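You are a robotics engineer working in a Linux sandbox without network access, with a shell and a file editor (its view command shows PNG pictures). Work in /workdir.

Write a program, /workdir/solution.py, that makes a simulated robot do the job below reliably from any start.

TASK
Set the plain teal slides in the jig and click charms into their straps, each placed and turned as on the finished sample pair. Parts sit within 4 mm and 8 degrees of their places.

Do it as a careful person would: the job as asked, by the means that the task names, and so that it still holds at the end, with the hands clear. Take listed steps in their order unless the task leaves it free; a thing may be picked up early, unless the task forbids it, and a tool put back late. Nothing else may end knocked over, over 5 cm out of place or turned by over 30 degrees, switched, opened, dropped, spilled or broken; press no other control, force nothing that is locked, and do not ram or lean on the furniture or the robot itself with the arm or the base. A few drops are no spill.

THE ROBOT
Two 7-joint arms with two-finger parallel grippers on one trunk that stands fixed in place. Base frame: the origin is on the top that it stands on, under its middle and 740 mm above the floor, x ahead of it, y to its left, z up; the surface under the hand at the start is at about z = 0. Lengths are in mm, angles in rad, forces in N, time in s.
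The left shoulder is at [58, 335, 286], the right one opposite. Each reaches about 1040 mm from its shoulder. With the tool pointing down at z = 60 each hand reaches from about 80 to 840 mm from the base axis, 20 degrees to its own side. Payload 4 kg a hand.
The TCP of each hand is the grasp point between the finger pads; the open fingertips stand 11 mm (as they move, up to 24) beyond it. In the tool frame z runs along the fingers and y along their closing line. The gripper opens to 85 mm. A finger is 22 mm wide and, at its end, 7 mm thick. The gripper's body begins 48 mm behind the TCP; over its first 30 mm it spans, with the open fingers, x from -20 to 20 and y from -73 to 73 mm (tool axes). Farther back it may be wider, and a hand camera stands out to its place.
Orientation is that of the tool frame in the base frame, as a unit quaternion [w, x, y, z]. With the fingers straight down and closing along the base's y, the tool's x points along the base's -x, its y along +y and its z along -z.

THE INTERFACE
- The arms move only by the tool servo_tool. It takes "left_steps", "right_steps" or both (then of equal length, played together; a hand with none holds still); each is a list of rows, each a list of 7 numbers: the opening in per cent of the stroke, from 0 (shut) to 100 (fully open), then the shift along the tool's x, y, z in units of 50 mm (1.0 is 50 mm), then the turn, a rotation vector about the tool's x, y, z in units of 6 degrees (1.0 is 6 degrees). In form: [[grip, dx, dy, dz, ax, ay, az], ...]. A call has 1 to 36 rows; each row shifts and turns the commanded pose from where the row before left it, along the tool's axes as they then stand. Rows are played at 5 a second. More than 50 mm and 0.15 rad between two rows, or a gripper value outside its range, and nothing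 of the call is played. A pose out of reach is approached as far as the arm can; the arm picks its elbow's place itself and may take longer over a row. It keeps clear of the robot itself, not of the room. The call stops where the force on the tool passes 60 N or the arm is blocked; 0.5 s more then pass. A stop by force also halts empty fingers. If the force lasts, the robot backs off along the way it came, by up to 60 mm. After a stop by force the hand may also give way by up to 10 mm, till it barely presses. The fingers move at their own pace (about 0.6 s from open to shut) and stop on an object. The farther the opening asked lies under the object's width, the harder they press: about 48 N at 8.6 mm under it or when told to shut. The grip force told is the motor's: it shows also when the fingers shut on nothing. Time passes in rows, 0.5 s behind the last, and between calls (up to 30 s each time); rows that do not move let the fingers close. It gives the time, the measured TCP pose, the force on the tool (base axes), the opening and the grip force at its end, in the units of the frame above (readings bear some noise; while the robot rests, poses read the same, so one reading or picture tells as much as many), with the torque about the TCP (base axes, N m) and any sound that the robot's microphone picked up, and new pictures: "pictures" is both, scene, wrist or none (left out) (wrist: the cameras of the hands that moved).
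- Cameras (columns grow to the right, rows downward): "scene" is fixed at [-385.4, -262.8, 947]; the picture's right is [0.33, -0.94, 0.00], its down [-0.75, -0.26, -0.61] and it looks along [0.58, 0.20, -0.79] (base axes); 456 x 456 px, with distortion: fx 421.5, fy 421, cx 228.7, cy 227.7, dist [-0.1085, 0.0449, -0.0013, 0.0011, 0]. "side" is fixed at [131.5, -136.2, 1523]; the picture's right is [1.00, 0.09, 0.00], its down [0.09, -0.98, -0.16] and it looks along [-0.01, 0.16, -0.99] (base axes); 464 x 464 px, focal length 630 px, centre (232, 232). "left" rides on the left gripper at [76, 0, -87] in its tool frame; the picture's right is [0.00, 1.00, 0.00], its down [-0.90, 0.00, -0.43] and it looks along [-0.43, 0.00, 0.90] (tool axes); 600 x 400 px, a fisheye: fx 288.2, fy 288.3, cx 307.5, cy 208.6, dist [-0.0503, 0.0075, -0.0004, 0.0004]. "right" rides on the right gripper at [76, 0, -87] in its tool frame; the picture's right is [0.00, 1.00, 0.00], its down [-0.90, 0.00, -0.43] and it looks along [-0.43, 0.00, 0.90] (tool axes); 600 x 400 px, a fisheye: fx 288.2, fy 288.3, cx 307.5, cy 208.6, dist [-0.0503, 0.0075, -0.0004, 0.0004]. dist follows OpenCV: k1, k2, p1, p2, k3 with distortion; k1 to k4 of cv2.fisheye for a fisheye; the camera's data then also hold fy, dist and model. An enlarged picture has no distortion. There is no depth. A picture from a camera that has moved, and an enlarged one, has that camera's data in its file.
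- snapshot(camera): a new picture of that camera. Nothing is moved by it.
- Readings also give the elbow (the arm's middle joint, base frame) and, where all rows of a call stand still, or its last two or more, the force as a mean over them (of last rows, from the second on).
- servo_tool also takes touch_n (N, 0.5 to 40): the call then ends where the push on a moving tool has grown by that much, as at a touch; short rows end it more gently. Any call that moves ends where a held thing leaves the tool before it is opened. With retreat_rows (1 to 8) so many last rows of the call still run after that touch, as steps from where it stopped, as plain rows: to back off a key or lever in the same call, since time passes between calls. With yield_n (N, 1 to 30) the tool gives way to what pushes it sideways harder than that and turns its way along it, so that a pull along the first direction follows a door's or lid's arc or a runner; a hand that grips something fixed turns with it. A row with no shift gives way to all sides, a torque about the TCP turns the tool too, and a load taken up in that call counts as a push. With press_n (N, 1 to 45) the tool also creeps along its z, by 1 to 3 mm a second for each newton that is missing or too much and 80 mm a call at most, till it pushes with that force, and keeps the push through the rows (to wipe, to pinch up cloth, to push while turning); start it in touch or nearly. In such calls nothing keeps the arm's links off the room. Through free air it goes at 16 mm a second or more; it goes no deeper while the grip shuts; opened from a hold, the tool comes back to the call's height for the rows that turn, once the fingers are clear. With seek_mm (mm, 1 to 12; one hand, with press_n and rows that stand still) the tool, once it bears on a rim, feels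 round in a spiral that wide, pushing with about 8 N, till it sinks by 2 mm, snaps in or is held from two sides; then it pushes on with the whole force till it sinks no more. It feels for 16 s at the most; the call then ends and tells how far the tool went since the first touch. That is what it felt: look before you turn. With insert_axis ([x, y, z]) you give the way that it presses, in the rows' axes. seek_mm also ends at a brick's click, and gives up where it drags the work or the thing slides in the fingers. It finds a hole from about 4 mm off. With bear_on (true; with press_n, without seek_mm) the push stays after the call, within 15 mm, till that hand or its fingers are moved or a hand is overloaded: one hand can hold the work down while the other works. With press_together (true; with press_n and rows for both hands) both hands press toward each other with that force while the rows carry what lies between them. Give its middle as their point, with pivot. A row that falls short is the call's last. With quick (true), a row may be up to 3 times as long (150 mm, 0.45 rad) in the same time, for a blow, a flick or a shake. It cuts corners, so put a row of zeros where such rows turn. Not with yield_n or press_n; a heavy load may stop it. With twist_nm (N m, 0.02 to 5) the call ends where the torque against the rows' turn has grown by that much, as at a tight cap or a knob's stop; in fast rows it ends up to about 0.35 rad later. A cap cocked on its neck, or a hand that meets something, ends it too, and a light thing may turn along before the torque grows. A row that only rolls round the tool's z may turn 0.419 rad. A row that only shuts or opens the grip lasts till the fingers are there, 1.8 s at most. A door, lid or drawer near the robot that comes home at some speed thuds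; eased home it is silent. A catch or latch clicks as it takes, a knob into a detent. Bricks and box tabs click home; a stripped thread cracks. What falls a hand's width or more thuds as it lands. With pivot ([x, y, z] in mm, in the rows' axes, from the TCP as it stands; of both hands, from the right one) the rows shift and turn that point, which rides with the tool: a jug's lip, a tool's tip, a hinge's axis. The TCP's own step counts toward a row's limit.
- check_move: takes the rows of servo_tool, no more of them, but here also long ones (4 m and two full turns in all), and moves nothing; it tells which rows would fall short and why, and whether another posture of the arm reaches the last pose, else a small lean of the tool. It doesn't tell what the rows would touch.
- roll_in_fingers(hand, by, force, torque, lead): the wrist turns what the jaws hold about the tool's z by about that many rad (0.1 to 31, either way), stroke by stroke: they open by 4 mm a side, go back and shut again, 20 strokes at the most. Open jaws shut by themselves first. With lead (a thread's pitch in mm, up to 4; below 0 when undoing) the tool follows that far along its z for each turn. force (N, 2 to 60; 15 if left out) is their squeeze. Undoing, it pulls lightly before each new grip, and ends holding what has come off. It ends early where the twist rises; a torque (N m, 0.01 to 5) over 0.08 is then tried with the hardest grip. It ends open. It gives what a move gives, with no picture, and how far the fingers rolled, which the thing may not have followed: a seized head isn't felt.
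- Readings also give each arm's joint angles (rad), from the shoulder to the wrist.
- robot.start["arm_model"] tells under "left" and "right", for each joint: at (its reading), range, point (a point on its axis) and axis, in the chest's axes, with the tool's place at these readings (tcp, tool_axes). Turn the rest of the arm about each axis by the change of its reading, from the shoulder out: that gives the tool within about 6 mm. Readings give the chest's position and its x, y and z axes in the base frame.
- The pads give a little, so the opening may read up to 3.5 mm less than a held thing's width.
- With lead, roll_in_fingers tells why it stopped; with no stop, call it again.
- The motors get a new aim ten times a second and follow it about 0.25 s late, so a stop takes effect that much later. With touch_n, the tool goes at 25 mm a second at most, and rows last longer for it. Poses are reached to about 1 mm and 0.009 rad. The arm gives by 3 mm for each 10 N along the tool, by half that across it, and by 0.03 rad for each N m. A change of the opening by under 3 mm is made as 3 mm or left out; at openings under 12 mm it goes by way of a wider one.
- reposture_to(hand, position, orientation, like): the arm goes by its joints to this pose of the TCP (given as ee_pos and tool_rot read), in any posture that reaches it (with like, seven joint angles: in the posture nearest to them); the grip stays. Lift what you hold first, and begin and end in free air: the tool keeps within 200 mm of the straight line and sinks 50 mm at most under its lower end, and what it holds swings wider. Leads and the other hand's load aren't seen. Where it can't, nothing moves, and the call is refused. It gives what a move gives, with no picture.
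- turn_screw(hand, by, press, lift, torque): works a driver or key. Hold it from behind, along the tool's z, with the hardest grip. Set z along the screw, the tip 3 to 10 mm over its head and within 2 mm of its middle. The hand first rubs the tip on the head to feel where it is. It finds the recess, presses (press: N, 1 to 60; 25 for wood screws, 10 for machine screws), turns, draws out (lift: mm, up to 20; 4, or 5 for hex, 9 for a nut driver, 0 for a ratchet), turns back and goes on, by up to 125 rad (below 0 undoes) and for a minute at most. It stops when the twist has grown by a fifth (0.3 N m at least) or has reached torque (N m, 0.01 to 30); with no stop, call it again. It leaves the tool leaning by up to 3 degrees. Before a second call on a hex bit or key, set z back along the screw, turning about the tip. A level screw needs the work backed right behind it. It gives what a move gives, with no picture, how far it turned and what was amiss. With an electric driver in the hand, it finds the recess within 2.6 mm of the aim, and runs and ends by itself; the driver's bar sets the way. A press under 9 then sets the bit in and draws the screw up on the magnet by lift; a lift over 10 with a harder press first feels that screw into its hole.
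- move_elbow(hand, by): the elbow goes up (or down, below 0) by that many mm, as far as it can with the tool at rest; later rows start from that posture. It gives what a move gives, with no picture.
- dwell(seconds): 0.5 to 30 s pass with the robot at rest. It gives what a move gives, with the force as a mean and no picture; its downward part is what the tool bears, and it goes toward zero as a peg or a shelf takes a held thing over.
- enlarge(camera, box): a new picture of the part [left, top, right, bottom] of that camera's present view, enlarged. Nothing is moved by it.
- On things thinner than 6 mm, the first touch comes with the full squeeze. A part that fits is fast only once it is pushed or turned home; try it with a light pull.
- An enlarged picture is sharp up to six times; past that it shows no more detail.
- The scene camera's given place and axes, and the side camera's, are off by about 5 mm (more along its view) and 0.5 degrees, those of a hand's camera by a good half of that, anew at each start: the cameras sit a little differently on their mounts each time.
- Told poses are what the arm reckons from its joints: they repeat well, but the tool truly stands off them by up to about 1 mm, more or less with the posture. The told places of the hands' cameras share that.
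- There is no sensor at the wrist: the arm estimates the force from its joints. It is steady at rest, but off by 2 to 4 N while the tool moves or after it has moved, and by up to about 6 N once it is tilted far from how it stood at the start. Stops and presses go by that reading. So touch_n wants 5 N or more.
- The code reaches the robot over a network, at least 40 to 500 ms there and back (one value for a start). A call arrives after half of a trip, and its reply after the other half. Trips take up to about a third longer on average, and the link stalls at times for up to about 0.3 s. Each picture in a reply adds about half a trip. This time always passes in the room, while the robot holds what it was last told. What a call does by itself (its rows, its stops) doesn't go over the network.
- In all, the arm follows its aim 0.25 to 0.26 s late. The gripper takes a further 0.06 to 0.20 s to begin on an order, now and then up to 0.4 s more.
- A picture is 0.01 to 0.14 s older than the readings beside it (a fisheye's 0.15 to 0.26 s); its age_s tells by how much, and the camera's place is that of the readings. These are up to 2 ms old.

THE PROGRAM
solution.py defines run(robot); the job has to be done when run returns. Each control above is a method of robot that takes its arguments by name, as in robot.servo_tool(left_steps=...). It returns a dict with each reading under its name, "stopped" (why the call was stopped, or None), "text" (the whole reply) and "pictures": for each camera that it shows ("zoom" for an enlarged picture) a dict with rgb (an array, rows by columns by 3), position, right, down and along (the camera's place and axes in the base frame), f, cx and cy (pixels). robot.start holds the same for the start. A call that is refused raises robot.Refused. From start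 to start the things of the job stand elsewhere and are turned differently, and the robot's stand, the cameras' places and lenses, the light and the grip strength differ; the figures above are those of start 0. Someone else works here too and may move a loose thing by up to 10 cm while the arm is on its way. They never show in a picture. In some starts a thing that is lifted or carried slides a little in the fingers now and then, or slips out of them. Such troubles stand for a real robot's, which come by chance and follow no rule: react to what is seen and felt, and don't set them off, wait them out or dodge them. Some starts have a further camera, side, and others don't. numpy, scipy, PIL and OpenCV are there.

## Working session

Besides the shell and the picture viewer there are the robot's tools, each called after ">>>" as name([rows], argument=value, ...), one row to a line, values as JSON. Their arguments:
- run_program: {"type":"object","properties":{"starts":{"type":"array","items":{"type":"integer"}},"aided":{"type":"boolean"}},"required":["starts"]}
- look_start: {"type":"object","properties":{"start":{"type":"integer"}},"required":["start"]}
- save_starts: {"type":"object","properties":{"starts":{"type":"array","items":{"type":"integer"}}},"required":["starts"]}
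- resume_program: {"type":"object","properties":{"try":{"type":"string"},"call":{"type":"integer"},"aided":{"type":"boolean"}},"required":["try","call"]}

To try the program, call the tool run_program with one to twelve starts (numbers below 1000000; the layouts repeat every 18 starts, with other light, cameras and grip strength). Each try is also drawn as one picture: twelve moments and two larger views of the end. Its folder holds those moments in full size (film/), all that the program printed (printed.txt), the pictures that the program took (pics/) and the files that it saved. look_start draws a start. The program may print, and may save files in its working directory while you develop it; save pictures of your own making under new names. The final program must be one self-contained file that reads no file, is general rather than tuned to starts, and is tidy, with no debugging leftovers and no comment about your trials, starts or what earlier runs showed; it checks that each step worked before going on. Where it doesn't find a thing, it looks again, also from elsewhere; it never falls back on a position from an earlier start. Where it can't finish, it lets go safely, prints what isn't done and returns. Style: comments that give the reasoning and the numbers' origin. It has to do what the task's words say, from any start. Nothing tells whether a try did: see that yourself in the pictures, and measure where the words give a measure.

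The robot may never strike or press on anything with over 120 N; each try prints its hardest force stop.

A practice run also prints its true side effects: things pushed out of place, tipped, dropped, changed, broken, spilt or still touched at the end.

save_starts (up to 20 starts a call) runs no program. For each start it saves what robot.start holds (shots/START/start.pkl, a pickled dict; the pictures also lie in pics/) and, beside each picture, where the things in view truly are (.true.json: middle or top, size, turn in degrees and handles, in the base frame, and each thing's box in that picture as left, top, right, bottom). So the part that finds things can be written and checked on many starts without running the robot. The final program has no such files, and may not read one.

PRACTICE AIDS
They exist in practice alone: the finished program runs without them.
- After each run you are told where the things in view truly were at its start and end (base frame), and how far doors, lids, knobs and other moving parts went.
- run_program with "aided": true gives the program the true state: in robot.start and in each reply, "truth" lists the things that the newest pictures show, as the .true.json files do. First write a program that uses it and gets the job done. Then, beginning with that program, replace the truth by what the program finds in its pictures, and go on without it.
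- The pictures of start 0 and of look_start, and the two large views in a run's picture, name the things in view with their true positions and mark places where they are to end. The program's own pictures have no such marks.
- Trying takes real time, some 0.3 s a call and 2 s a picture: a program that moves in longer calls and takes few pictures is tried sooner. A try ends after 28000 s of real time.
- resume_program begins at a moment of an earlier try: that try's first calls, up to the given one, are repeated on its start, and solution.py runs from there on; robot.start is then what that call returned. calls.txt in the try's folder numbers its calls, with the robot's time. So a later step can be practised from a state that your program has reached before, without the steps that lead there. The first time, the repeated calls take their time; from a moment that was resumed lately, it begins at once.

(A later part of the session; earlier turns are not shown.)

View /workdir/runs/002_start1/pics/000_scene.png

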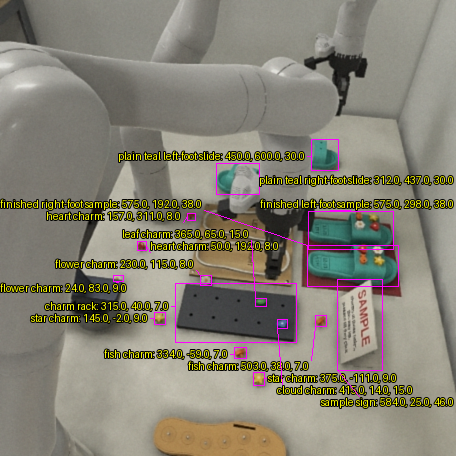

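View /workdir/runs/002_start1/pics/000_right.png

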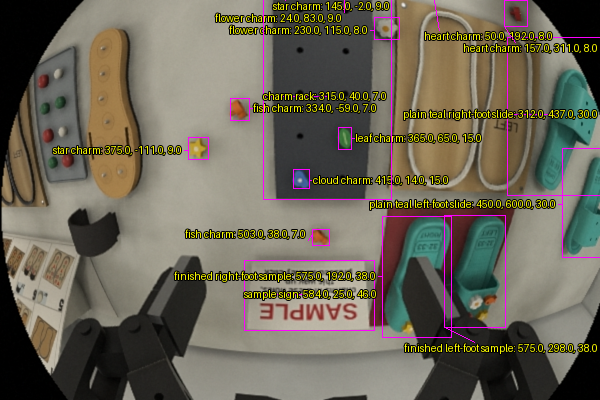

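```bash
cd /workdir; cat > /tmp/tab.py <<'E'
import json,glob,pickle
for s in range(18):
    seen={}
    for f in glob.glob(f'shots/{s}/pics/*.true.json'):
        d=json.load(open(f))
        for k in d:
            if k not in('time_s','things'): print('extra',k,d[k])
        for t in d['things']:
            seen[(t['name'],tuple(t['centre']))]=t
    st=pickle.load(open(f'shots/{s}/start.pkl','rb'))
    print('== start',s,st['left_ee_pos'],st['right_ee_pos'],list(st['pictures']), st['pictures']['scene']['position'], st['chest position'], st['arm_model']['left']['point'][1], st['pictures']['left']['rgb'].shape)
    for k in sorted(seen):
        t=seen[k]
        ex={a:b for a,b in t.items() if a not in('name','centre','size','yaw','tilt','foot_top_z','box')}
        print('  ',t['name'],t['centre'],t['size'],t['yaw'],t['tilt'],t['foot_top_z'],ex or '')
E
python3 /tmp/tab.py | sed 's/\.0\b//g'
```

```text
== start 0 [423.9, 178.1, 311.7] [498, -313.2, 304.6] ['scene', 'right', 'left', 'side'] [-385.4 -262.8  947. ] [0.2, 0.1, 285.8] [58.4, 335.1, 0] (400, 600, 3)
   cloud charm [415, -186, 15] [23, 15, 17] -150 0 [6, 23] 
   finished left-foot sample [575, 98, 38] [85, 214, 69] -90 0 [3, 72] 
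   fish charm [163, -286, 7] [23, 14, 17] -37 90 [0, 14] 
   fish charm [190, -90, 7] [23, 14, 17] -72 90 [-1, 15] 
   flower charm [351, -90, 9] [21, 23, 17] -42 0 [0, 17] 
   flower charm [457, -95, 9] [21, 23, 17] 46 0 [0, 17] 
   heart charm [155, -52, 11] [23, 21, 17] -153 90 [0, 21] 
   heart charm [291, -288, 8] [23, 21, 17] -41 45 [-6, 21] 
   leaf charm [365, -135, 15] [14, 23, 17] -75 0 [6, 23] 
   left-foot massage sole [315, -445, 15] [92, 243, 29] -92 0 [0, 29] 
   plain teal left-foot slide [387, 458, 30] [85, 214, 60] 146 0 [0, 60] 
   plain teal right-foot slide [234, 222, 30] [85, 214, 60] -100 0 [0, 60] 
   sample sign [584, -175, 46] [160, 83, 92] -90 0 [0, 92] 
   sandal strap [485, -520, 35] [79, 52, 69] -95 0 [0, 69] 
   star charm [66, -211, 9] [24, 22, 17] -134 0 [0, 17] 
   star charm [247, -239, 9] [24, 22, 17] -37 0 [0, 17] 
== start 1 [509.1, 554.2, 238.2] [375.3, 21.7, 256.8] ['scene', 'right', 'left', 'side'] [ 354.6 -429.6  838.3] [-0.1, -0, 285.6] [59.3, 335.3, 0] (400, 600, 3)
   charm rack [315, 40, 7] [110, 256, 14] -90 0 [0, 14] 
   cloud charm [415, 14, 15] [23, 15, 17] -150 0 [6, 23] 
   finished left-foot sample [575, 298, 38] [85, 214, 69] -90 0 [3, 72] 
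   finished right-foot sample [575, 192, 38] [85, 214, 69] -90 0 [3, 72] 
   fish charm [334, -59, 7] [23, 14, 17] -150 90 [-1, 15] 
   fish charm [503, 38, 7] [23, 14, 17] -136 90 [0, 14] 
   flower charm [24, 83, 9] [21, 23, 17] 157 0 [0, 17] 
   flower charm [230, 115, 8] [21, 23, 17] 127 42 [-6, 21] 
   heart charm [50, 192, 8] [23, 21, 17] -43 45 [-6, 21] 
   heart charm [157, 311, 8] [23, 21, 17] 8 45 [-6, 21] 
   leaf charm [365, 65, 15] [14, 23, 17] -75 0 [6, 23] 
   plain teal left-foot slide [450, 600, 30] [85, 214, 60] -92 0 [0, 60] 
   plain teal right-foot slide [312, 437, 30] [85, 214, 60] 74 0 [0, 60] 
   sample sign [584, 25, 46] [160, 83, 92] -90 0 [0, 92] 
   star charm [145, -2, 9] [24, 22, 17] 122 0 [0, 17] 
   star charm [375, -111, 9] [24, 22, 17] 142 0 [0, 17] 
== start 2 [381.2, 483.4, 307.1] [375.4, 19.5, 291.3] ['scene', 'right', 'left', 'side'] [ 388.9 -457.5  825.1] [0, 0.2, 286] [59.1, 335.3, 0] (400, 600, 3)
   charm rack [315, -60, 7] [110, 256, 14] -90 0 [0, 14] 
   cloud charm [415, -86, 15] [23, 15, 17] -150 0 [6, 23] 
   finished left-foot sample [575, 198, 38] [85, 214, 69] -90 0 [3, 72] 
   finished right-foot sample [575, 92, 38] [85, 214, 69] -90 0 [3, 72] 
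   fish charm [359, -149, 7] [23, 14, 17] 145 90 [-1, 15] 
   fish charm [378, 7, 11] [23, 14, 17] -12 137 [0, 22] 
   flower charm [84, -42, 9] [21, 23, 17] -9 0 [0, 17] 
   flower charm [429, 8, 9] [21, 23, 17] 124 0 [0, 17] 
   heart charm [189, -139, 11] [23, 21, 17] 3 90 [0, 21] 
   heart charm [269, 15, 9] [23, 21, 17] -1 3 [0, 18] 
   leaf charm [365, -35, 15] [14, 23, 17] -75 0 [6, 23] 
   plain teal left-foot slide [217, 525, 30] [85, 214, 60] -46 0 [0, 60] 
   plain teal right-foot slide [259, 328, 30] [85, 214, 60] -107 0 [0, 60] 
   sample sign [584, -75, 46] [160, 83, 92] -90 0 [0, 92] 
   star charm [151, 130, 9] [24, 22, 17] 128 0 [0, 17] 
   star charm [339, -211, 9] [24, 22, 17] -50 0 [0, 17] 
== start 3 [430.6, 160.9, 253.2] [464.1, -282.7, 308] ['scene', 'right', 'left', 'side'] [  389.2 -1202.   1233.3] [-0.2, 0, 285.9] [59.6, 335.4, 0] (400, 600, 3)
   cloud charm [415, -186, 15] [23, 15, 17] -150 0 [6, 23] 
   finished left-foot sample [575, 98, 38] [85, 214, 69] -90 0 [3, 72] 
   finished right-foot sample [575, -8, 38] [85, 214, 69] -90 0 [3, 72] 
   fish charm [87, -207, 7] [23, 14, 17] 126 90 [-1, 15] 
   fish charm [268, -88, 7] [23, 14, 17] 31 90 [0, 14] 
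   flower charm [243, -253, 9] [21, 23, 17] -118 0 [0, 17] 
   flower charm [462, -244, 9] [21, 23, 17] 136 0 [0, 17] 
   heart charm [141, 4, 8] [23, 21, 17] -39 45 [-6, 21] 
   heart charm [475, -121, 11] [23, 21, 17] 50 90 [0, 21] 
   leaf charm [365, -135, 15] [14, 23, 17] -75 0 [6, 23] 
   plain teal left-foot slide [345, 476, 30] [85, 214, 60] -168 0 [0, 60] 
   plain teal right-foot slide [325, 211, 30] [85, 214, 60] 82 0 [0, 60] 
   sample sign [584, -175, 46] [160, 83, 92] -90 0 [0, 92] 
   sandal strap [485, -520, 35] [79, 52, 69] -95 0 [0, 69] 
   star charm [139, -255, 9] [24, 22, 17] 39 0 [0, 17] 
   star charm [412, -92, 10] [24, 22, 17] -1 90 [-4, 25] 
== start 4 [472.5, 268.3, 292.6] [436.6, -144.8, 329.9] ['scene', 'right', 'left', 'side'] [ 485.2 -598.6  723.9] [0, -0.1, 285.9] [57.2, 334.6, 0] (400, 600, 3)
   charm rack [315, -160, 7] [110, 256, 14] -90 0 [0, 14] 
   cloud charm [415, -186, 15] [23, 15, 17] -150 0 [6, 23] 
   finished left-foot sample [575, 98, 38] [85, 214, 69] -90 0 [3, 72] 
   finished right-foot sample [575, -8, 38] [85, 214, 69] -90 0 [3, 72] 
   fish charm [395, -290, 7] [23, 14, 17] 178 90 [0, 14] 
   fish charm [444, -31, 7] [23, 14, 17] 164 90 [0, 14] 
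   flower charm [333, -300, 9] [21, 23, 17] -40 0 [0, 17] 
   flower charm [512, -118, 9] [21, 23, 17] -178 0 [0, 17] 
   heart charm [183, 204, 11] [23, 21, 17] 80 90 [0, 21] 
   heart charm [479, -201, 8] [23, 21, 17] 158 45 [-6, 21] 
   leaf charm [365, -135, 15] [14, 23, 17] -75 0 [6, 23] 
   plain teal left-foot slide [460, 411, 30] [85, 214, 60] -121 0 [0, 60] 
   plain teal right-foot slide [342, 249, 30] [85, 214, 60] -87 0 [0, 60] 
   sample sign [584, -175, 46] [160, 83, 92] -90 0 [0, 92] 
   star charm [37, -163, 9] [24, 22, 17] -153 0 [0, 17] 
   star charm [462, -112, 9] [24, 22, 17] 152 0 [0, 17] 
== start 5 [373.2, -49.6, 258.9] [423.4, -417.4, 281.5] ['scene', 'right', 'left', 'side'] [ 343.3 -839.9  646.6] [0, 0, 285.8] [63.4, 334.2, 0] (400, 600, 3)
   charm rack [265, -310, 7] [110, 256, 14] -90 0 [0, 14] 
   cloud charm [365, -336, 15] [23, 15, 17] -150 0 [6, 23] 
   finished left-foot sample [525, -52, 38] [85, 214, 69] -90 0 [3, 72] 
   finished right-foot sample [525, -158, 38] [85, 214, 69] -90 0 [3, 72] 
   fish charm [307, -397, 7] [23, 14, 17] 176 90 [-1, 15] 
   fish charm [443, -316, 7] [23, 14, 17] -15 90 [-1, 15] 
   flower charm [106, -214, 9] [21, 23, 17] -80 0 [0, 17] 
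   flower charm [201, -245, 11] [21, 23, 17] 179 90 [-2, 24] 
   heart charm [113, -135, 11] [23, 21, 17] -177 90 [0, 21] 
   heart charm [220, -429, 8] [23, 21, 17] -47 45 [-6, 21] 
   leaf charm [315, -285, 15] [14, 23, 17] -75 0 [6, 23] 
   plain teal left-foot slide [362, 287, 30] [85, 214, 60] 1 0 [0, 60] 
   plain teal right-foot slide [174, 70, 30] [85, 214, 60] -92 0 [0, 60] 
   sample sign [534, -325, 46] [160, 83, 92] -90 0 [0, 92] 
   star charm [330, -463, 9] [24, 22, 17] -97 0 [0, 17] 
   star charm [398, -208, 8] [24, 22, 17] -125 43 [-9, 24] 
== start 6 [543.3, 7.6, 284] [434.4, -326.8, 286.9] ['scene', 'right', 'left', 'side'] [-349.7 -300.9  853.7] [-0, 0.1, 285.8] [62.4, 334.8, 0] (400, 600, 3)
   cloud charm [365, -236, 15] [23, 15, 17] -150 0 [6, 23] 
   finished left-foot sample [525, 48, 38] [85, 214, 69] -90 0 [3, 72] 
   finished right-foot sample [525, -58, 38] [85, 214, 69] -90 0 [3, 72] 
   fish charm [23, -104, 7] [23, 14, 17] 101 90 [-1, 15] 
   fish charm [438, -201, 7] [23, 14, 17] -83 90 [-1, 15] 
   flower charm [188, -306, 9] [21, 23, 17] 62 0 [0, 17] 
   flower charm [395, -128, 9] [21, 23, 17] -168 0 [0, 17] 
   heart charm [91, -250, 11] [23, 21, 17] -97 90 [0, 21] 
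   heart charm [164, -142, 11] [23, 21, 17] 14 90 [0, 21] 
   leaf charm [315, -185, 15] [14, 23, 17] -75 0 [6, 23] 
   plain teal left-foot slide [370, 361, 30] [85, 214, 60] 88 0 [0, 60] 
   plain teal right-foot slide [225, 197, 30] [85, 214, 60] -69 0 [0, 60] 
   sample sign [534, -225, 46] [160, 83, 92] -90 0 [0, 92] 
   sandal strap [435, -570, 35] [79, 52, 69] -95 0 [0, 69] 
   star charm [260, -346, 9] [24, 22, 17] -104 0 [0, 17] 
   star charm [442, -154, 9] [24, 22, 17] -18 0 [0, 17] 
== start 7 [449.2, 638.9, 280.2] [373, 49.2, 326.1] ['scene', 'right', 'left', 'side'] [ 460.1 -613.3 1070.5] [0, 0.1, 285.8] [57.8, 334.9, 0] (400, 600, 3)
   charm rack [315, 40, 7] [110, 256, 14] -90 0 [0, 14] 
   cloud charm [415, 14, 15] [23, 15, 17] -150 0 [6, 23] 
   finished right-foot sample [575, 192, 38] [85, 214, 69] -90 0 [3, 72] 
   fish charm [20, 162, 7] [23, 14, 17] -16 90 [0, 14] 
   fish charm [348, -66, 7] [23, 14, 17] -109 90 [-1, 15] 
   flower charm [121, 13, 9] [21, 23, 17] 63 0 [0, 17] 
   flower charm [147, 220, 9] [21, 23, 17] 57 180 [0, 17] 
   heart charm [88, 188, 8] [23, 21, 17] -161 45 [-6, 21] 
   heart charm [445, 126, 7] [23, 21, 17] 68 90 [-8, 23] 
   leaf charm [365, 65, 15] [14, 23, 17] -75 0 [6, 23] 
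   left-foot massage sole [315, -245, 15] [92, 243, 29] -92 0 [0, 29] 
   plain teal left-foot slide [189, 668, 30] [85, 214, 60] -38 0 [0, 60] 
   plain teal right-foot slide [249, 434, 30] [85, 214, 60] -104 0 [0, 60] 
   sample sign [584, 25, 46] [160, 83, 92] -90 0 [0, 92] 
   star charm [130, 237, 9] [24, 22, 17] 58 0 [0, 17] 
   star charm [359, -112, 9] [24, 22, 17] 50 0 [0, 17] 
== start 8 [532.7, 271.5, 275.2] [439.1, -136.7, 256.8] ['scene', 'right', 'left', 'side'] [ 671.2 -621.  1114.7] [0, 0, 285.9] [57.3, 334.6, 0] (400, 600, 3)
   charm rack [315, -160, 7] [110, 256, 14] -90 0 [0, 14] 
   cloud charm [415, -186, 15] [23, 15, 17] -150 0 [6, 23] 
   finished left-foot sample [575, 98, 38] [85, 214, 69] -90 0 [3, 72] 
   finished right-foot sample [575, -8, 38] [85, 214, 69] -90 0 [3, 72] 
   fish charm [102, -85, 7] [23, 14, 17] 104 90 [0, 14] 
   fish charm [477, -103, 7] [23, 14, 17] -41 90 [-1, 15] 
   flower charm [107, 15, 9] [21, 23, 17] 93 0 [0, 17] 
   flower charm [135, -234, 9] [21, 23, 17] -103 0 [0, 17] 
   heart charm [135, -24, 8] [23, 21, 17] 95 45 [-6, 21] 
   heart charm [373, -282, 11] [23, 21, 17] 34 90 [0, 21] 
   leaf charm [365, -135, 15] [14, 23, 17] -75 0 [6, 23] 
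   plain teal left-foot slide [422, 450, 30] [85, 214, 60] -60 0 [0, 60] 
   plain teal right-foot slide [272, 283, 30] [85, 214, 60] -85 0 [0, 60] 
   sample sign [584, -175, 46] [160, 83, 92] -90 0 [0, 92] 
   star charm [263, -92, 9] [24, 22, 17] -144 0 [0, 17] 
   star charm [509, -184, 9] [24, 22, 17] 7 0 [0, 17] 
== start 9 [508.4, 192.2, 277.9] [496.2, -222.7, 274] ['scene', 'right', 'left', 'side'] [ 599.9 -863.8  867.2] [0.1, 0.1, 285.9] [58.8, 335.2, 0] (400, 600, 3)
   charm rack [315, -160, 7] [110, 256, 14] -90 0 [0, 14] 
   cloud charm [415, -186, 15] [23, 15, 17] -150 0 [6, 23] 
   finished left-foot sample [575, 98, 38] [85, 214, 69] -90 0 [3, 72] 
   finished right-foot sample [575, -8, 38] [85, 214, 69] -90 0 [3, 72] 
   fish charm [107, -223, 7] [23, 14, 17] -178 90 [-1, 15] 
   fish charm [150, -114, 7] [23, 14, 17] 176 90 [-1, 15] 
   flower charm [242, -299, 9] [21, 23, 17] 18 0 [0, 17] 
   flower charm [348, -275, 9] [21, 23, 17] -176 0 [0, 17] 
   heart charm [216, -90, 8] [23, 21, 17] 159 45 [-6, 21] 
   heart charm [362, -85, 6] [23, 21, 17] -71 54 [-11, 24] 
   leaf charm [365, -135, 15] [14, 23, 17] -75 0 [6, 23] 
   plain teal left-foot slide [273, 442, 30] [85, 214, 60] -65 0 [0, 60] 
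   plain teal right-foot slide [271, 238, 30] [85, 214, 60] 83 0 [0, 60] 
   sample sign [584, -175, 46] [160, 83, 92] -90 0 [0, 92] 
   star charm [118, 15, 9] [24, 22, 17] 137 0 [0, 17] 
   star charm [498, -120, 9] [24, 22, 17] 107 0 [0, 17] 
== start 10 [453.5, 77.1, 340.6] [391.8, -377, 292.4] ['scene', 'right', 'left', 'side'] [-325.9 -231.6  930.2] [-0, -0.1, 285.9] [61.9, 335, 0] (400, 600, 3)
   charm rack [315, -260, 7] [110, 256, 14] -90 0 [0, 14] 
   cloud charm [415, -286, 15] [23, 15, 17] -150 0 [6, 23] 
   finished left-foot sample [575, -2, 38] [85, 214, 69] -90 0 [3, 72] 
   fish charm [119, -275, 7] [23, 14, 17] 160 90 [-1, 15] 
   fish charm [175, -168, 7] [23, 14, 17] 104 90 [0, 14] 
   flower charm [67, -124, 9] [21, 23, 17] -87 0 [0, 17] 
   flower charm [142, -218, 9] [21, 23, 17] -23 0 [0, 17] 
   heart charm [413, -355, 11] [23, 21, 17] 10 90 [0, 21] 
   heart charm [504, -246, 8] [23, 21, 17] -82 45 [-6, 21] 
   leaf charm [365, -235, 15] [14, 23, 17] -75 0 [6, 23] 
   left-foot massage sole [315, -545, 15] [92, 243, 29] -92 0 [0, 29] 
   plain teal left-foot slide [421, 312, 30] [85, 214, 60] 8 0 [0, 60] 
   plain teal right-foot slide [223, 161, 30] [85, 214, 60] 128 0 [0, 60] 
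   sample sign [584, -275, 46] [160, 83, 92] -90 0 [0, 92] 
   star charm [81, -26, 9] [24, 22, 17] 60 0 [0, 17] 
   star charm [346, -191, 11] [24, 22, 17] -27 90 [-4, 25] 
== start 11 [541, 50.3, 326.8] [511.1, -438.8, 290.3] ['scene', 'right', 'left', 'side'] [ 297.2 -655.6  857. ] [-0.1, 0, 285.6] [62.1, 335, 0] (400, 600, 3)
   cloud charm [415, -286, 15] [23, 15, 17] -150 0 [6, 23] 
   finished left-foot sample [575, -2, 38] [85, 214, 69] -90 0 [3, 72] 
   finished right-foot sample [575, -108, 38] [85, 214, 69] -90 0 [3, 72] 
   fish charm [127, -48, 7] [23, 14, 17] -87 90 [-1, 15] 
   fish charm [483, -342, 7] [23, 14, 17] -40 90 [-1, 15] 
   flower charm [393, -363, 9] [21, 23, 17] -66 0 [0, 17] 
   flower charm [472, -198, 9] [21, 23, 17] 55 0 [0, 17] 
   heart charm [101, -108, 8] [23, 21, 17] 116 45 [-6, 21] 
   heart charm [276, -184, 13] [23, 21, 17] 3 145 [0, 26] 
   left-foot massage sole [315, -545, 15] [92, 243, 29] -92 0 [0, 29] 
   plain teal left-foot slide [322, 338, 30] [85, 214, 60] -68 0 [0, 60] 
   plain teal right-foot slide [367, 161, 30] [85, 214, 60] -90 0 [0, 60] 
   sample sign [584, -275, 46] [160, 83, 92] -90 0 [0, 92] 
   sandal strap [485, -620, 35] [79, 52, 69] -95 0 [0, 69] 
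   star charm [201, -323, 8] [24, 22, 17] 92 43 [-9, 24] 
   star charm [444, -125, 8] [24, 22, 17] 104 45 [-6, 22] 
== start 12 [538.7, -67.5, 315.2] [477.8, -604.1, 240.3] ['scene', 'right', 'left', 'side'] [-480.2 -694.4 1178.3] [-0.2, -0.1, 285.8] [63.5, 334.1, 0] (400, 600, 3)
   finished left-foot sample [525, -102, 38] [85, 214, 69] -90 0 [3, 72] 
   finished right-foot sample [525, -208, 38] [85, 214, 69] -90 0 [3, 72] 
   fish charm [121, -122, 7] [23, 14, 17] 2 90 [0, 14] 
   fish charm [454, -478, 7] [23, 14, 17] 79 90 [-1, 15] 
   flower charm [235, -288, 9] [21, 23, 17] 121 0 [0, 17] 
   flower charm [438, -352, 9] [21, 23, 17] 111 0 [0, 17] 
   heart charm [15, -250, 8] [23, 21, 17] 178 45 [-6, 21] 
   heart charm [228, -479, 11] [23, 21, 17] 68 90 [0, 21] 
   large red knob [322, -761, 12] [24, 24, 16] -90 0 [4, 20] 
   left-foot massage sole [265, -645, 15] [92, 243, 29] -92 0 [0, 29] 
   plain teal left-foot slide [296, 173, 30] [85, 214, 60] -90 0 [0, 60] 
   plain teal right-foot slide [284, 39, 30] [85, 214, 60] 83 0 [0, 60] 
   sample sign [534, -375, 46] [160, 83, 92] -90 0 [0, 92] 
   sandal strap [435, -720, 35] [79, 52, 69] -95 0 [0, 69] 
   star charm [55, -438, 9] [24, 22, 17] 158 0 [0, 17] 
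   star charm [78, -191, 9] [24, 22, 17] -73 0 [0, 17] 
== start 13 [364.2, 93.4, 339.1] [451.1, -302.7, 339.3] ['scene', 'right', 'left', 'side'] [-248.9 -344.6  950.5] [0, -0, 285.9] [62.2, 334.9, 0] (400, 600, 3)
   charm rack [265, -210, 7] [110, 256, 14] -90 0 [0, 14] 
   cloud charm [365, -236, 15] [23, 15, 17] -150 0 [6, 23] 
   finished left-foot sample [525, 48, 38] [85, 214, 69] -90 0 [3, 72] 
   finished right-foot sample [525, -58, 38] [85, 214, 69] -90 0 [3, 72] 
   fish charm [51, -167, 7] [23, 14, 17] 61 90 [-1, 15] 
   fish charm [234, -335, 7] [23, 14, 17] -34 90 [0, 14] 
   flower charm [101, 54, 9] [21, 23, 17] 19 180 [0, 17] 
   flower charm [437, -197, 9] [21, 23, 17] -132 0 [0, 17] 
   heart charm [58, -90, 8] [23, 21, 17] 74 45 [-6, 21] 
   heart charm [285, -139, 8] [23, 21, 17] -147 45 [-6, 21] 
   leaf charm [315, -185, 15] [14, 23, 17] -75 0 [6, 23] 
   plain teal left-foot slide [242, 385, 30] [85, 214, 60] 92 0 [0, 60] 
   plain teal right-foot slide [222, 214, 30] [85, 214, 60] -90 0 [0, 60] 
   sample sign [534, -225, 46] [160, 83, 92] -90 0 [0, 92] 
   star charm [61, -241, 9] [24, 22, 17] -117 0 [0, 17] 
   star charm [318, -289, 9] [24, 22, 17] 93 0 [0, 17] 
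== start 14 [542.8, 27.3, 312.1] [401.8, -367.3, 336.4] ['scene', 'right', 'left', 'side'] [ 176.4 -772.6  619.8] [-0.1, 0, 285.8] [62.2, 334.9, 0] (400, 600, 3)
   charm rack [315, -260, 7] [110, 256, 14] -90 0 [0, 14] 
   cloud charm [415, -286, 15] [23, 15, 17] -150 0 [6, 23] 
   finished left-foot sample [575, -2, 38] [85, 214, 69] -90 0 [3, 72] 
   finished right-foot sample [575, -108, 38] [85, 214, 69] -90 0 [3, 72] 
   fish charm [315, -194, 9] [23, 14, 17] -27 180 [0, 17] 
   fish charm [395, -189, 7] [23, 14, 17] 159 90 [0, 14] 
   flower charm [69, -64, 9] [21, 23, 17] 20 0 [0, 17] 
   flower charm [193, -360, 9] [21, 23, 17] 5 0 [0, 17] 
   heart charm [124, -119, 11] [23, 21, 17] -119 90 [0, 21] 
   heart charm [504, -257, 8] [23, 21, 17] -115 45 [-6, 21] 
   leaf charm [365, -235, 15] [14, 23, 17] -75 0 [6, 23] 
   plain teal left-foot slide [258, 350, 30] [85, 214, 60] 45 0 [0, 60] 
   plain teal right-foot slide [249, 135, 30] [85, 214, 60] -82 0 [0, 60] 
   sample sign [584, -275, 46] [160, 83, 92] -90 0 [0, 92] 
   star charm [123, -259, 9] [24, 22, 17] -46 0 [0, 17] 
   star charm [380, -357, 9] [24, 22, 17] 162 0 [0, 17] 
== start 15 [437, 143.7, 245.9] [433.3, -153.8, 288] ['scene', 'right', 'left', 'side'] [-177.4 -750.1 1113.9] [-0, 0, 285.8] [59.9, 335.4, 0] (400, 600, 3)
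   charm rack [265, -210, 7] [110, 256, 14] -90 0 [0, 14] 
   cloud charm [365, -236, 15] [23, 15, 17] -150 0 [6, 23] 
   finished left-foot sample [525, 48, 38] [85, 214, 69] -90 0 [3, 72] 
   finished right-foot sample [525, -58, 38] [85, 214, 69] -90 0 [3, 72] 
   fish charm [6, -100, 7] [23, 14, 17] 73 90 [0, 14] 
   fish charm [444, -201, 7] [23, 14, 17] 78 90 [-1, 15] 
   flower charm [84, -100, 9] [21, 23, 17] -50 0 [0, 17] 
   flower charm [84, 58, 9] [21, 23, 17] 151 0 [0, 17] 
   heart charm [226, -308, 11] [23, 21, 17] 175 90 [0, 21] 
   heart charm [240, -334, 8] [23, 21, 17] 49 45 [-6, 21] 
   leaf charm [315, -185, 15] [14, 23, 17] -75 0 [6, 23] 
   plain teal left-foot slide [322, 397, 30] [85, 214, 60] -50 0 [0, 60] 
   plain teal right-foot slide [205, 213, 30] [85, 214, 60] -94 0 [0, 60] 
   sample sign [534, -225, 46] [160, 83, 92] -90 0 [0, 92] 
   star charm [63, -247, 9] [24, 22, 17] -37 0 [0, 17] 
   star charm [113, -45, 9] [24, 22, 17] 145 0 [0, 17] 
== start 16 [453.9, 73.6, 348.1] [432.1, -329, 245.4] ['scene', 'right', 'left', 'side'] [ 167.6 -826.5  618. ] [0.2, 0.2, 285.9] [61.9, 335, 0] (400, 600, 3)
   charm rack [315, -260, 7] [110, 256, 14] -90 0 [0, 14] 
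   cloud charm [415, -286, 15] [23, 15, 17] -150 0 [6, 23] 
   finished right-foot sample [575, -108, 38] [85, 214, 69] -90 0 [3, 72] 
   fish charm [416, -358, 7] [23, 14, 17] 159 90 [-1, 15] 
   fish charm [431, 102, 7] [23, 14, 17] -84 90 [0, 14] 
   flower charm [117, -118, 9] [21, 23, 17] -74 0 [0, 17] 
   flower charm [167, -16, 9] [21, 23, 17] -78 0 [0, 17] 
   heart charm [55, -197, 8] [23, 21, 17] -139 45 [-6, 21] 
   heart charm [487, -244, 11] [23, 21, 17] 156 90 [0, 21] 
   leaf charm [365, -235, 15] [14, 23, 17] -75 0 [6, 23] 
   left-foot massage sole [315, -545, 15] [92, 243, 29] -92 0 [0, 29] 
   plain teal left-foot slide [361, 299, 30] [85, 214, 60] 76 0 [0, 60] 
   plain teal right-foot slide [271, 132, 30] [85, 214, 60] -69 0 [0, 60] 
   sample sign [584, -275, 46] [160, 83, 92] -90 0 [0, 92] 
   star charm [347, -408, 9] [24, 22, 17] 131 0 [0, 17] 
   star charm [438, -181, 9] [24, 22, 17] -128 0 [0, 17] 
== start 17 [450.3, 91.9, 255.3] [492.5, -373, 304.5] ['scene', 'right', 'left', 'side'] [ 398.3 -744.   660.6] [-0.1, 0, 285.9] [61.1, 335.3, 0] (400, 600, 3)
   cloud charm [415, -236, 15] [23, 15, 17] -150 0 [6, 23] 
   finished left-foot sample [575, 48, 38] [85, 214, 69] -90 0 [3, 72] 
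   finished right-foot sample [575, -58, 38] [85, 214, 69] -90 0 [3, 72] 
   fish charm [341, -278, 7] [23, 14, 17] -28 90 [-1, 15] 
   fish charm [493, -189, 7] [23, 14, 17] -160 90 [-1, 15] 
   flower charm [138, -34, 9] [21, 23, 17] 142 0 [0, 17] 
   flower charm [442, -119, 7] [21, 23, 17] 34 43 [-9, 24] 
   heart charm [254, -268, 14] [23, 21, 17] 101 5 [4, 24] 
   heart charm [299, -347, 8] [23, 21, 17] -45 45 [-6, 21] 
   left-foot massage sole [315, -495, 15] [92, 243, 29] -92 0 [0, 29] 
   plain teal left-foot slide [307, 412, 30] [85, 214, 60] 163 0 [0, 60] 
   plain teal right-foot slide [334, 201, 30] [85, 214, 60] -74 0 [0, 60] 
   sample sign [584, -225, 46] [160, 83, 92] -90 0 [0, 92] 
   sandal strap [485, -570, 35] [79, 52, 69] -95 0 [0, 69] 
   star charm [307, -138, 11] [24, 22, 17] 81 90 [-4, 25] 
   star charm [463, -325, 9] [24, 22, 17] 137 0 [0, 17] 
```

```bash
cd /workdir; cat > solution.py <<'E'
import numpy as np, pickle
from scipy.spatial.transform import Rotation as Rot
def quat2R(q): return Rot.from_quat([q[1],q[2],q[3],q[0]]).as_matrix()
DOWN=np.diag([-1.,1,-1])
def Rz(a): return Rot.from_euler('z',a,degrees=True).as_matrix()
def Ry(a): return Rot.from_euler('y',a,degrees=True).as_matrix()
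class B:
    def __init__(s,robot):
        s.r=robot; s.last=robot.start
    def pose(s,h): return np.array(s.last[h+'_ee_pos']),quat2R(s.last[h+'_tool_rot'])
    def move(s,h,p,R,g=100,**kw):
        p0,R0=s.pose(h)
        rv=Rot.from_matrix(R0.T@R).as_rotvec(); d=np.array(p)-p0
        n=int(max(1,np.ceil(np.linalg.norm(d)/40),np.ceil(np.linalg.norm(rv)/0.13)))
        rows=[];Rc=R0
        for i in range(n):
            rows.append([g,*(Rc.T@d/n/50),*(np.degrees(rv/n)/6)])
            Rc=Rc@Rot.from_rotvec(rv/n).as_matrix()
        rows+= [[g,0,0,0,0,0,0]]*2
        s.last=s.r.servo_tool(**{h+'_steps':[[float(x) for x in r] for r in rows]},**kw)
        return s.last
def run(robot):
    b=B(robot)
    print(robot.start.get('truth'))
    r=b.move('left',[520,45,230],DOWN,pictures='wrist')
    print(r['text'])
    for box in ([150,50,450,250],[200,100,300,200],[300,100,400,200],[0,0,600,400]):
        z=robot.enlarge(camera='left',box=box)
        print(z['text']); print({k:(v if k!='rgb' else v.shape) for k,v in z['pictures']['zoom'].items()})
    r=b.move('left',[620,45,150],DOWN,pictures='wrist')
    z=robot.enlarge(camera='left',box=[150,20,450,250])
    r=b.move('left',[320,45,230],DOWN,pictures='wrist')
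    z=robot.enlarge(camera='left',box=[100,0,500,260])
    r=b.move('left',[320,300,230],DOWN,pictures='wrist')
    r=b.move('right',[300,-180,160],DOWN,pictures='wrist')
    z=robot.enlarge(camera='right',box=[100,0,500,260])
    r=b.move('right',[600,-180,200],DOWN,pictures='wrist')
    z=robot.enlarge(camera='right',box=[200,0,400,200])
    r=b.move('right',[300,-280,60],DOWN,pictures='wrist')
    z=robot.enlarge(camera='right',box=[230,100,370,240])
    r=b.move('right',[300,-280,200],DOWN,pictures='both')
    print(r['text']); print(r['truth'])
E
```

```text
(no output)
```

>>> run_program(starts=[0], aided=true)

```text
start 0: the program ran to its end; ended at 27 s after 17 calls; force stops 0; side effects: none; picture: runs/003_start0/film.png
truly, at the start (base frame, mm): plain teal left-foot slide middle [387.0, 458.0, 30.0], turned 146.0 degrees; plain teal right-foot slide middle [234.0, 222.0, 30.0], turned -100.0 degrees; star charm middle [66.0, -211.0, 9.0], turned -134.0 degrees; heart charm middle [291.0, -288.0, 8.0], turned -41.0 degrees; fish charm middle [163.0, -286.0, 7.0], turned -37.0 degrees; flower charm middle [457.0, -95.0, 9.0], turned 46.0 degrees; flower charm middle [351.0, -90.0, 9.0], turned -42.0 degrees; star charm middle [247.0, -239.0, 9.0], turned -37.0 degrees; heart charm middle [155.0, -52.0, 11.0], turned -153.0 degrees; fish charm middle [190.0, -90.0, 7.0], turned -72.0 degrees; sample sign middle [584.0, -175.0, 46.0], turned -90.0 degrees; cloud charm middle [415.0, -186.0, 15.0], turned -150.0 degrees; sandal strap middle [485.0, -520.0, 35.0], turned -95.0 degrees; finished left-foot sample middle [575.0, 98.0, 38.0], turned -90.0 degrees; leaf charm middle [365.0, -135.0, 15.0], turned -75.0 degrees;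 left-foot massage sole middle [315.0, -445.0, 15.0], turned -92.0 degrees
truly, at the end (base frame, mm): plain teal left-foot slide middle [387.0, 458.0, 30.0], turned 146.0 degrees; plain teal right-foot slide middle [234.0, 222.0, 30.0], turned -100.0 degrees; star charm middle [66.0, -211.0, 9.0], turned -134.0 degrees; heart charm middle [291.0, -288.0, 8.0], turned -41.0 degrees; fish charm middle [163.0, -286.0, 7.0], turned -37.0 degrees; flower charm middle [457.0, -95.0, 9.0], turned 46.0 degrees; flower charm middle [351.0, -90.0, 9.0], turned -42.0 degrees; star charm middle [247.0, -239.0, 9.0], turned -37.0 degrees; heart charm middle [155.0, -52.0, 11.0], turned -153.0 degrees; fish charm middle [190.0, -90.0, 7.0], turned -72.0 degrees; charm rack middle [315.0, -160.0, 7.0], turned -90.0 degrees; cloud charm middle [415.0, -186.0, 15.0], turned -150.0 degrees; leaf charm middle [365.0, -135.0, 15.0], turned -75.0 degrees; left-foot massage sole middle [315.0, -445.0, 15.0], turned -92.0 degrees; ribbed green knob middle [276.0, -561.0, 11.0], turned -90.0 degrees; small white knob middle [324.0, -561.0, 11.0], turned -90.0 degrees
33, 0.295, -1.567, 2.222, 0.37, 0.951, 2.487]
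right_elbow: [99.1, -440.2, 689.8]
right joints allow a turn about the tool's z of: [5.934, -1.92]
chest position: [0.2, 0.1, 285.8]
chest axes: [[1.0, 0.0, 0.0], [0.0, 1.0, 0.0], [0.0, 0.0, 1.0]]
[{'name': 'plain teal left-foot slide', 'centre': [387.0, 458.0, 30.0], 'size': [85.0, 214.0, 60.0], 'yaw': 146.0, 'tilt': 0, 'foot_top_z': [0.0, 60.0]}, {'name': 'plain teal right-foot slide', 'centre': [234.0, 222.0, 30.0], 'size': [85.0, 214.0, 60.0], 'yaw': -100.0, 'tilt': 0, 'foot_top_z': [0.0, 60.0]}, {'name': 'star charm', 'centre': [66.0, -211.0, 9.0], 'size': [24.0, 22.0, 17.0], 'yaw': -134.0, 'tilt': 0, 'foot_top_z': [0.0, 17.0]}, {'name': 'heart charm', 'centre': [291.0, -288.0, 8.0], 'size': [23.0, 21.0, 17.0], 'yaw': -41.0, 'tilt': 45, 'foot_top_z': [-6.0, 21.0]}, {'name': 'fish charm', 'centre': [163.0, -286.0, 7.0], 'size': [23.0, 14.0, 17.0], 'yaw': -37.0, 'tilt': 90, 'foot_top_z': [0.0, 14.0]}, {'name': 'flower charm', 'centre': [457.0, -95.0, 9.0], 'size': [21.0, 23.0, 17.0], 'yaw': 46.0, 'tilt': 0, 'foot_top_z': [0.0, 17.0]}, {'name': 'flower charm', 'centre': [351.0, -90.0, 9.0], 'size': [21.0, 23.0, 17.0], 'yaw': -42.0, 'tilt': 0, 'foot_top_z': [0.0, 17.0]}, {'name': 'star charm', 'centre': [247.0, -239.0, 9.0], 'size': [24.0, 22.0, 17.0], 'yaw': -37.0, 'tilt': 0, 'foot_top_z': [0.0, 17.0]}, {'name': 'heart charm', 'centre': [155.0, -52.0, 11.0], 'size': [23.0, 21.0, 17.0], 'yaw': -153.0, 'tilt': 90, 'foot_top_z': [0.0, 21.0]}, {'name': 'fish charm', 'centre': [190.0, -90.0, 7.0], 'size': [23.0, 14.0, 17.0], 'yaw': -72.0, 'tilt': 90, 'foot_top_z': [-1.0, 15.0]}, {'name': 'charm rack', 'centre': [315.0, -160.0, 7.0], 'size': [110.0, 256.0, 14.0], 'yaw': -90.0, 'tilt': 0, 'foot_top_z': [0.0, 14.0]}, {'name': 'cloud charm', 'centre': [415.0, -186.0, 15.0], 'size':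 [23.0, 15.0, 17.0], 'yaw': -150.0, 'tilt': 0, 'foot_top_z': [6.0, 23.0]}, {'name': 'leaf charm', 'centre': [365.0, -135.0, 15.0], 'size': [14.0, 23.0, 17.0], 'yaw': -75.0, 'tilt': 0, 'foot_top_z': [6.0, 23.0]}, {'name': 'left-foot massage sole', 'centre': [315.0, -445.0, 15.0], 'size': [92.0, 243.0, 29.0], 'yaw': -92.0, 'tilt': 0, 'foot_top_z': [0.0, 29.0]}, {'name': 'ribbed green knob', 'centre': [276.0, -561.0, 11.0], 'size': [20.0, 20.0, 15.0], 'yaw': -90.0, 'tilt': 0, 'foot_top_z': [4.0, 19.0]}, {'name': 'small white knob', 'centre': [324.0, -561.0, 11.0], 'size': [16.0, 16.0, 14.0], 'yaw': -90.0, 'tilt': 0, 'foot_top_z': [4.0, 18.0]}]
```

```bash
cd /workdir; ls runs/003_start0 runs/003_start0/*; head -c 3500 runs/003_start0/printed.txt | tail -c 1500; cat runs/003_start0/calls.txt; grep -n "f'" runs/003_start0/printed.txt | cut -c1-500
```

```text
runs/003_start0/calls.txt
runs/003_start0/film.png
runs/003_start0/printed.txt
runs/003_start0/solution.py

runs/003_start0:
calls.txt
film
film.png
pics
printed.txt
solution.py

runs/003_start0/film:
00_0s.png
01_0s.png
02_7s.png
03_7s.png
04_14s.png
05_14s.png
06_20s.png
07_20s.png
08_27s.png
09_27s.png
10_27s.png
11_27s.png

runs/003_start0/pics:
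000_left.json
000_left.png
000_right.json
000_right.png
000_scene.json
000_scene.png
000_side.json
000_side.png
001_left.json
001_left.png
002_zoom.json
002_zoom.png
003_zoom.json
003_zoom.png
004_zoom.json
004_zoom.png
005_zoom.json
005_zoom.png
006_left.json
006_left.png
008_zoom.json
008_zoom.png
009_left.json
009_left.png
010_zoom.json
010_zoom.png
011_left.json
011_left.png
013_right.json
013_right.png
014_zoom.json
014_zoom.png
015_right.json
015_right.png
017_zoom.json
017_zoom.png
018_right.json
018_right.png
019_zoom.json
019_zoom.png
020_right.json
020_right.png
020_scene.json
020_scene.png
ntre': [365.0, -135.0, 15.0], 'size': [14.0, 23.0, 17.0], 'yaw': -75.0, 'tilt': 0, 'foot_top_z': [6.0, 23.0]}, {'name': 'left-foot massage sole', 'centre': [315.0, -445.0, 15.0], 'size': [92.0, 243.0, 29.0], 'yaw': -92.0, 'tilt': 0, 'foot_top_z': [0.0, 29.0]}]
clock: 2.2
left_ee_pos: [519.9, 45.3, 229.8]
left_tool_rot: [-0.001, 0.0, 1.0, 0.0]
left_force: [-1.6, 0.7, -0.3]
left_mean force: [-0.82, 0.26, -0.24]
left_ft_torque: [-0.19, -0.28, -0.1]
left_finger_gap: 85.0
left_gripper_force: 0.1
left_joint angles: [0.159, 0.737, -0.791, 1.239, 0.508, 1.365, 2.227]
left_elbow: [336.8, 292.9, 601.0]
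right_ee_pos: [498.0, -313.5, 304.6]
right_tool_rot: [0.001, 0.001, 1.0, 0.001]
right_force: [0.1, -0.1, -0.3]
right_mean force: [0.05, -0.08, -0.23]
right_ft_torque: [0.04, 0.0, 0.01]
right_finger_gap: 85.0
right_gripper_force: 0.1
right_joint angles: [-0.665, 0.567, -1.185, 1.456, 0.524, 1.464, 2.621]
right_elbow: [227.9, -474.0, 643.8]
left joints allow a turn about the tool's z of: [1.047, -6.283]
chest position: [0.2, 0.1, 285.8]
chest axes: [[1.0, 0.0, 0.0], [0.0, 1.0, 0.0], [0.0, 0.0, 1.0]]
1.53 times; it has an f, cx and cy of its own
{'position': array([443.7,  45.3, 316.1]), 'right': array([-1.0e-04,  1.0e+00, -1.2e-03]), 'down': array([9.031e-01, 7.000e-04, 4.294e-01]), 'along': array([ 0.4294, -0.0011, -0.9031]), 'f': 441.4, 'cx': 319.4, 'cy': 424.4, 'age_s': 0.226, 'rgb': (600, 600, 3)}
5.29 times; it has an f, cx and cy of its own
{'position': array([443.7,  45.3, 316.1]), 1 2.2 s servo_tool
2 2.7 s enlarge
3 3.2 s enlarge
4 3.8 s enlarge
5 4.4 s enlarge
6 6.7 s servo_tool
7 7.2 s enlarge
8 10.3 s servo_tool
9 10.8 s enlarge
10 13.7 s servo_tool
11 16.6 s servo_tool
12 17.1 s enlarge
13 20.2 s servo_tool
14 20.8 s enlarge
15 24.0 s servo_tool
16 24.6 s enlarge
17 26.9 s servo_tool
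25:{'position': array([443.7,  45.3, 316.1]), 'right': array([-1.0e-04,  1.0e+00, -1.2e-03]), 'down': array([9.031e-01, 7.000e-04, 4.294e-01]), 'along': array([ 0.4294, -0.0011, -0.9031]), 'f': 441.4, 'cx': 319.4, 'cy': 424.4, 'age_s': 0.226, 'rgb': (600, 600, 3)}
27:{'position': array([443.7,  45.3, 316.1]), 'right': array([-1.0e-04,  1.0e+00, -1.2e-03]), 'down': array([9.030e-01, 7.000e-04, 4.295e-01]), 'along': array([ 0.4295, -0.0011, -0.903 ]), 'f': 1523.6, 'cx': 639.3, 'cy': 645.4, 'age_s': 0.217, 'rgb': (600, 600, 3)}
29:{'position': array([443.7,  45.3, 316.1]), 'right': array([-1.0e-04,  1.0e+00, -1.2e-03]), 'down': array([9.031e-01, 7.000e-04, 4.294e-01]), 'along': array([ 0.4294, -0.0011, -0.9031]), 'f': 1549.8, 'cx': 45.8, 'cy': 646.2, 'age_s': 0.229, 'rgb': (600, 600, 3)}
31:{'position': array([443.7,  45.3, 316.1]), 'right': array([-1.0e-04,  1.0e+00, -1.2e-03]), 'down': array([9.031e-01, 7.000e-04, 4.294e-01]), 'along': array([ 0.4294, -0.0011, -0.9031]), 'f': 139.9, 'cx': 299.8, 'cy': 299.8, 'age_s': 0.221, 'rgb': (600, 600, 3)}
```

View /workdir/runs/003_start0/film.png

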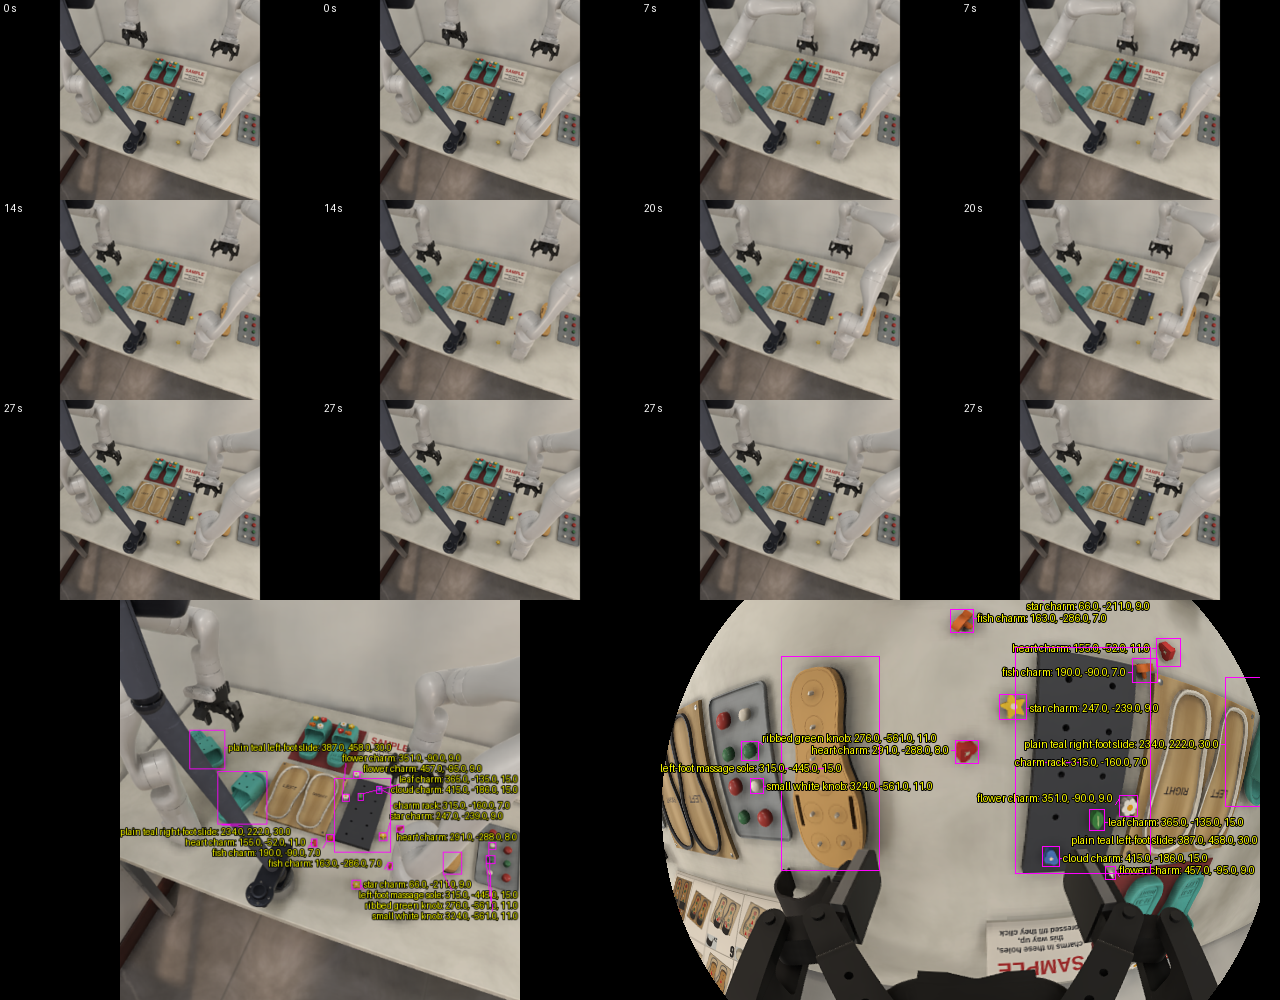

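```bash
cd /workdir; cat > mont.py <<'E'
import sys,cv2,numpy as np
def mont(files,out,cols=3,size=600,labels=None):
    ims=[]
    for i,f in enumerate(files):
        im=cv2.imread(f) if isinstance(f,str) else f
        s=size/max(im.shape[:2]); im=cv2.resize(im,None,fx=s,fy=s,interpolation=cv2.INTER_AREA if s<1 else cv2.INTER_CUBIC)
        c=np.zeros((size,size,3),np.uint8); c[:im.shape[0],:im.shape[1]]=im[:size,:size]
        l=labels[i] if labels else (f.split('/')[-1] if isinstance(f,str) else str(i))
        cv2.putText(c,l,(3,14),0,0.45,(0,0,0),3);cv2.putText(c,l,(3,14),0,0.45,(0,255,255),1)
        ims.append(c)
    while len(ims)%cols: ims.append(np.zeros_like(ims[0]))
    cv2.imwrite(out,np.vstack([np.hstack(ims[i:i+cols]) for i in range(0,len(ims),cols)]))
if __name__=='__main__':
    mont(sys.argv[4:],sys.argv[1],int(sys.argv[2]),int(sys.argv[3]))
E
cd runs/003_start0/pics; python3 /workdir/mont.py /tmp/m1.png 3 600 002_zoom.png 003_zoom.png 004_zoom.png 008_zoom.png 010_zoom.png 014_zoom.png;  python3 /workdir/mont.py /tmp/m2.png 3 600 017_zoom.png 019_zoom.png 018_right.png 006_left.png 011_left.png 005_zoom.png
```

```text
(no output)
```

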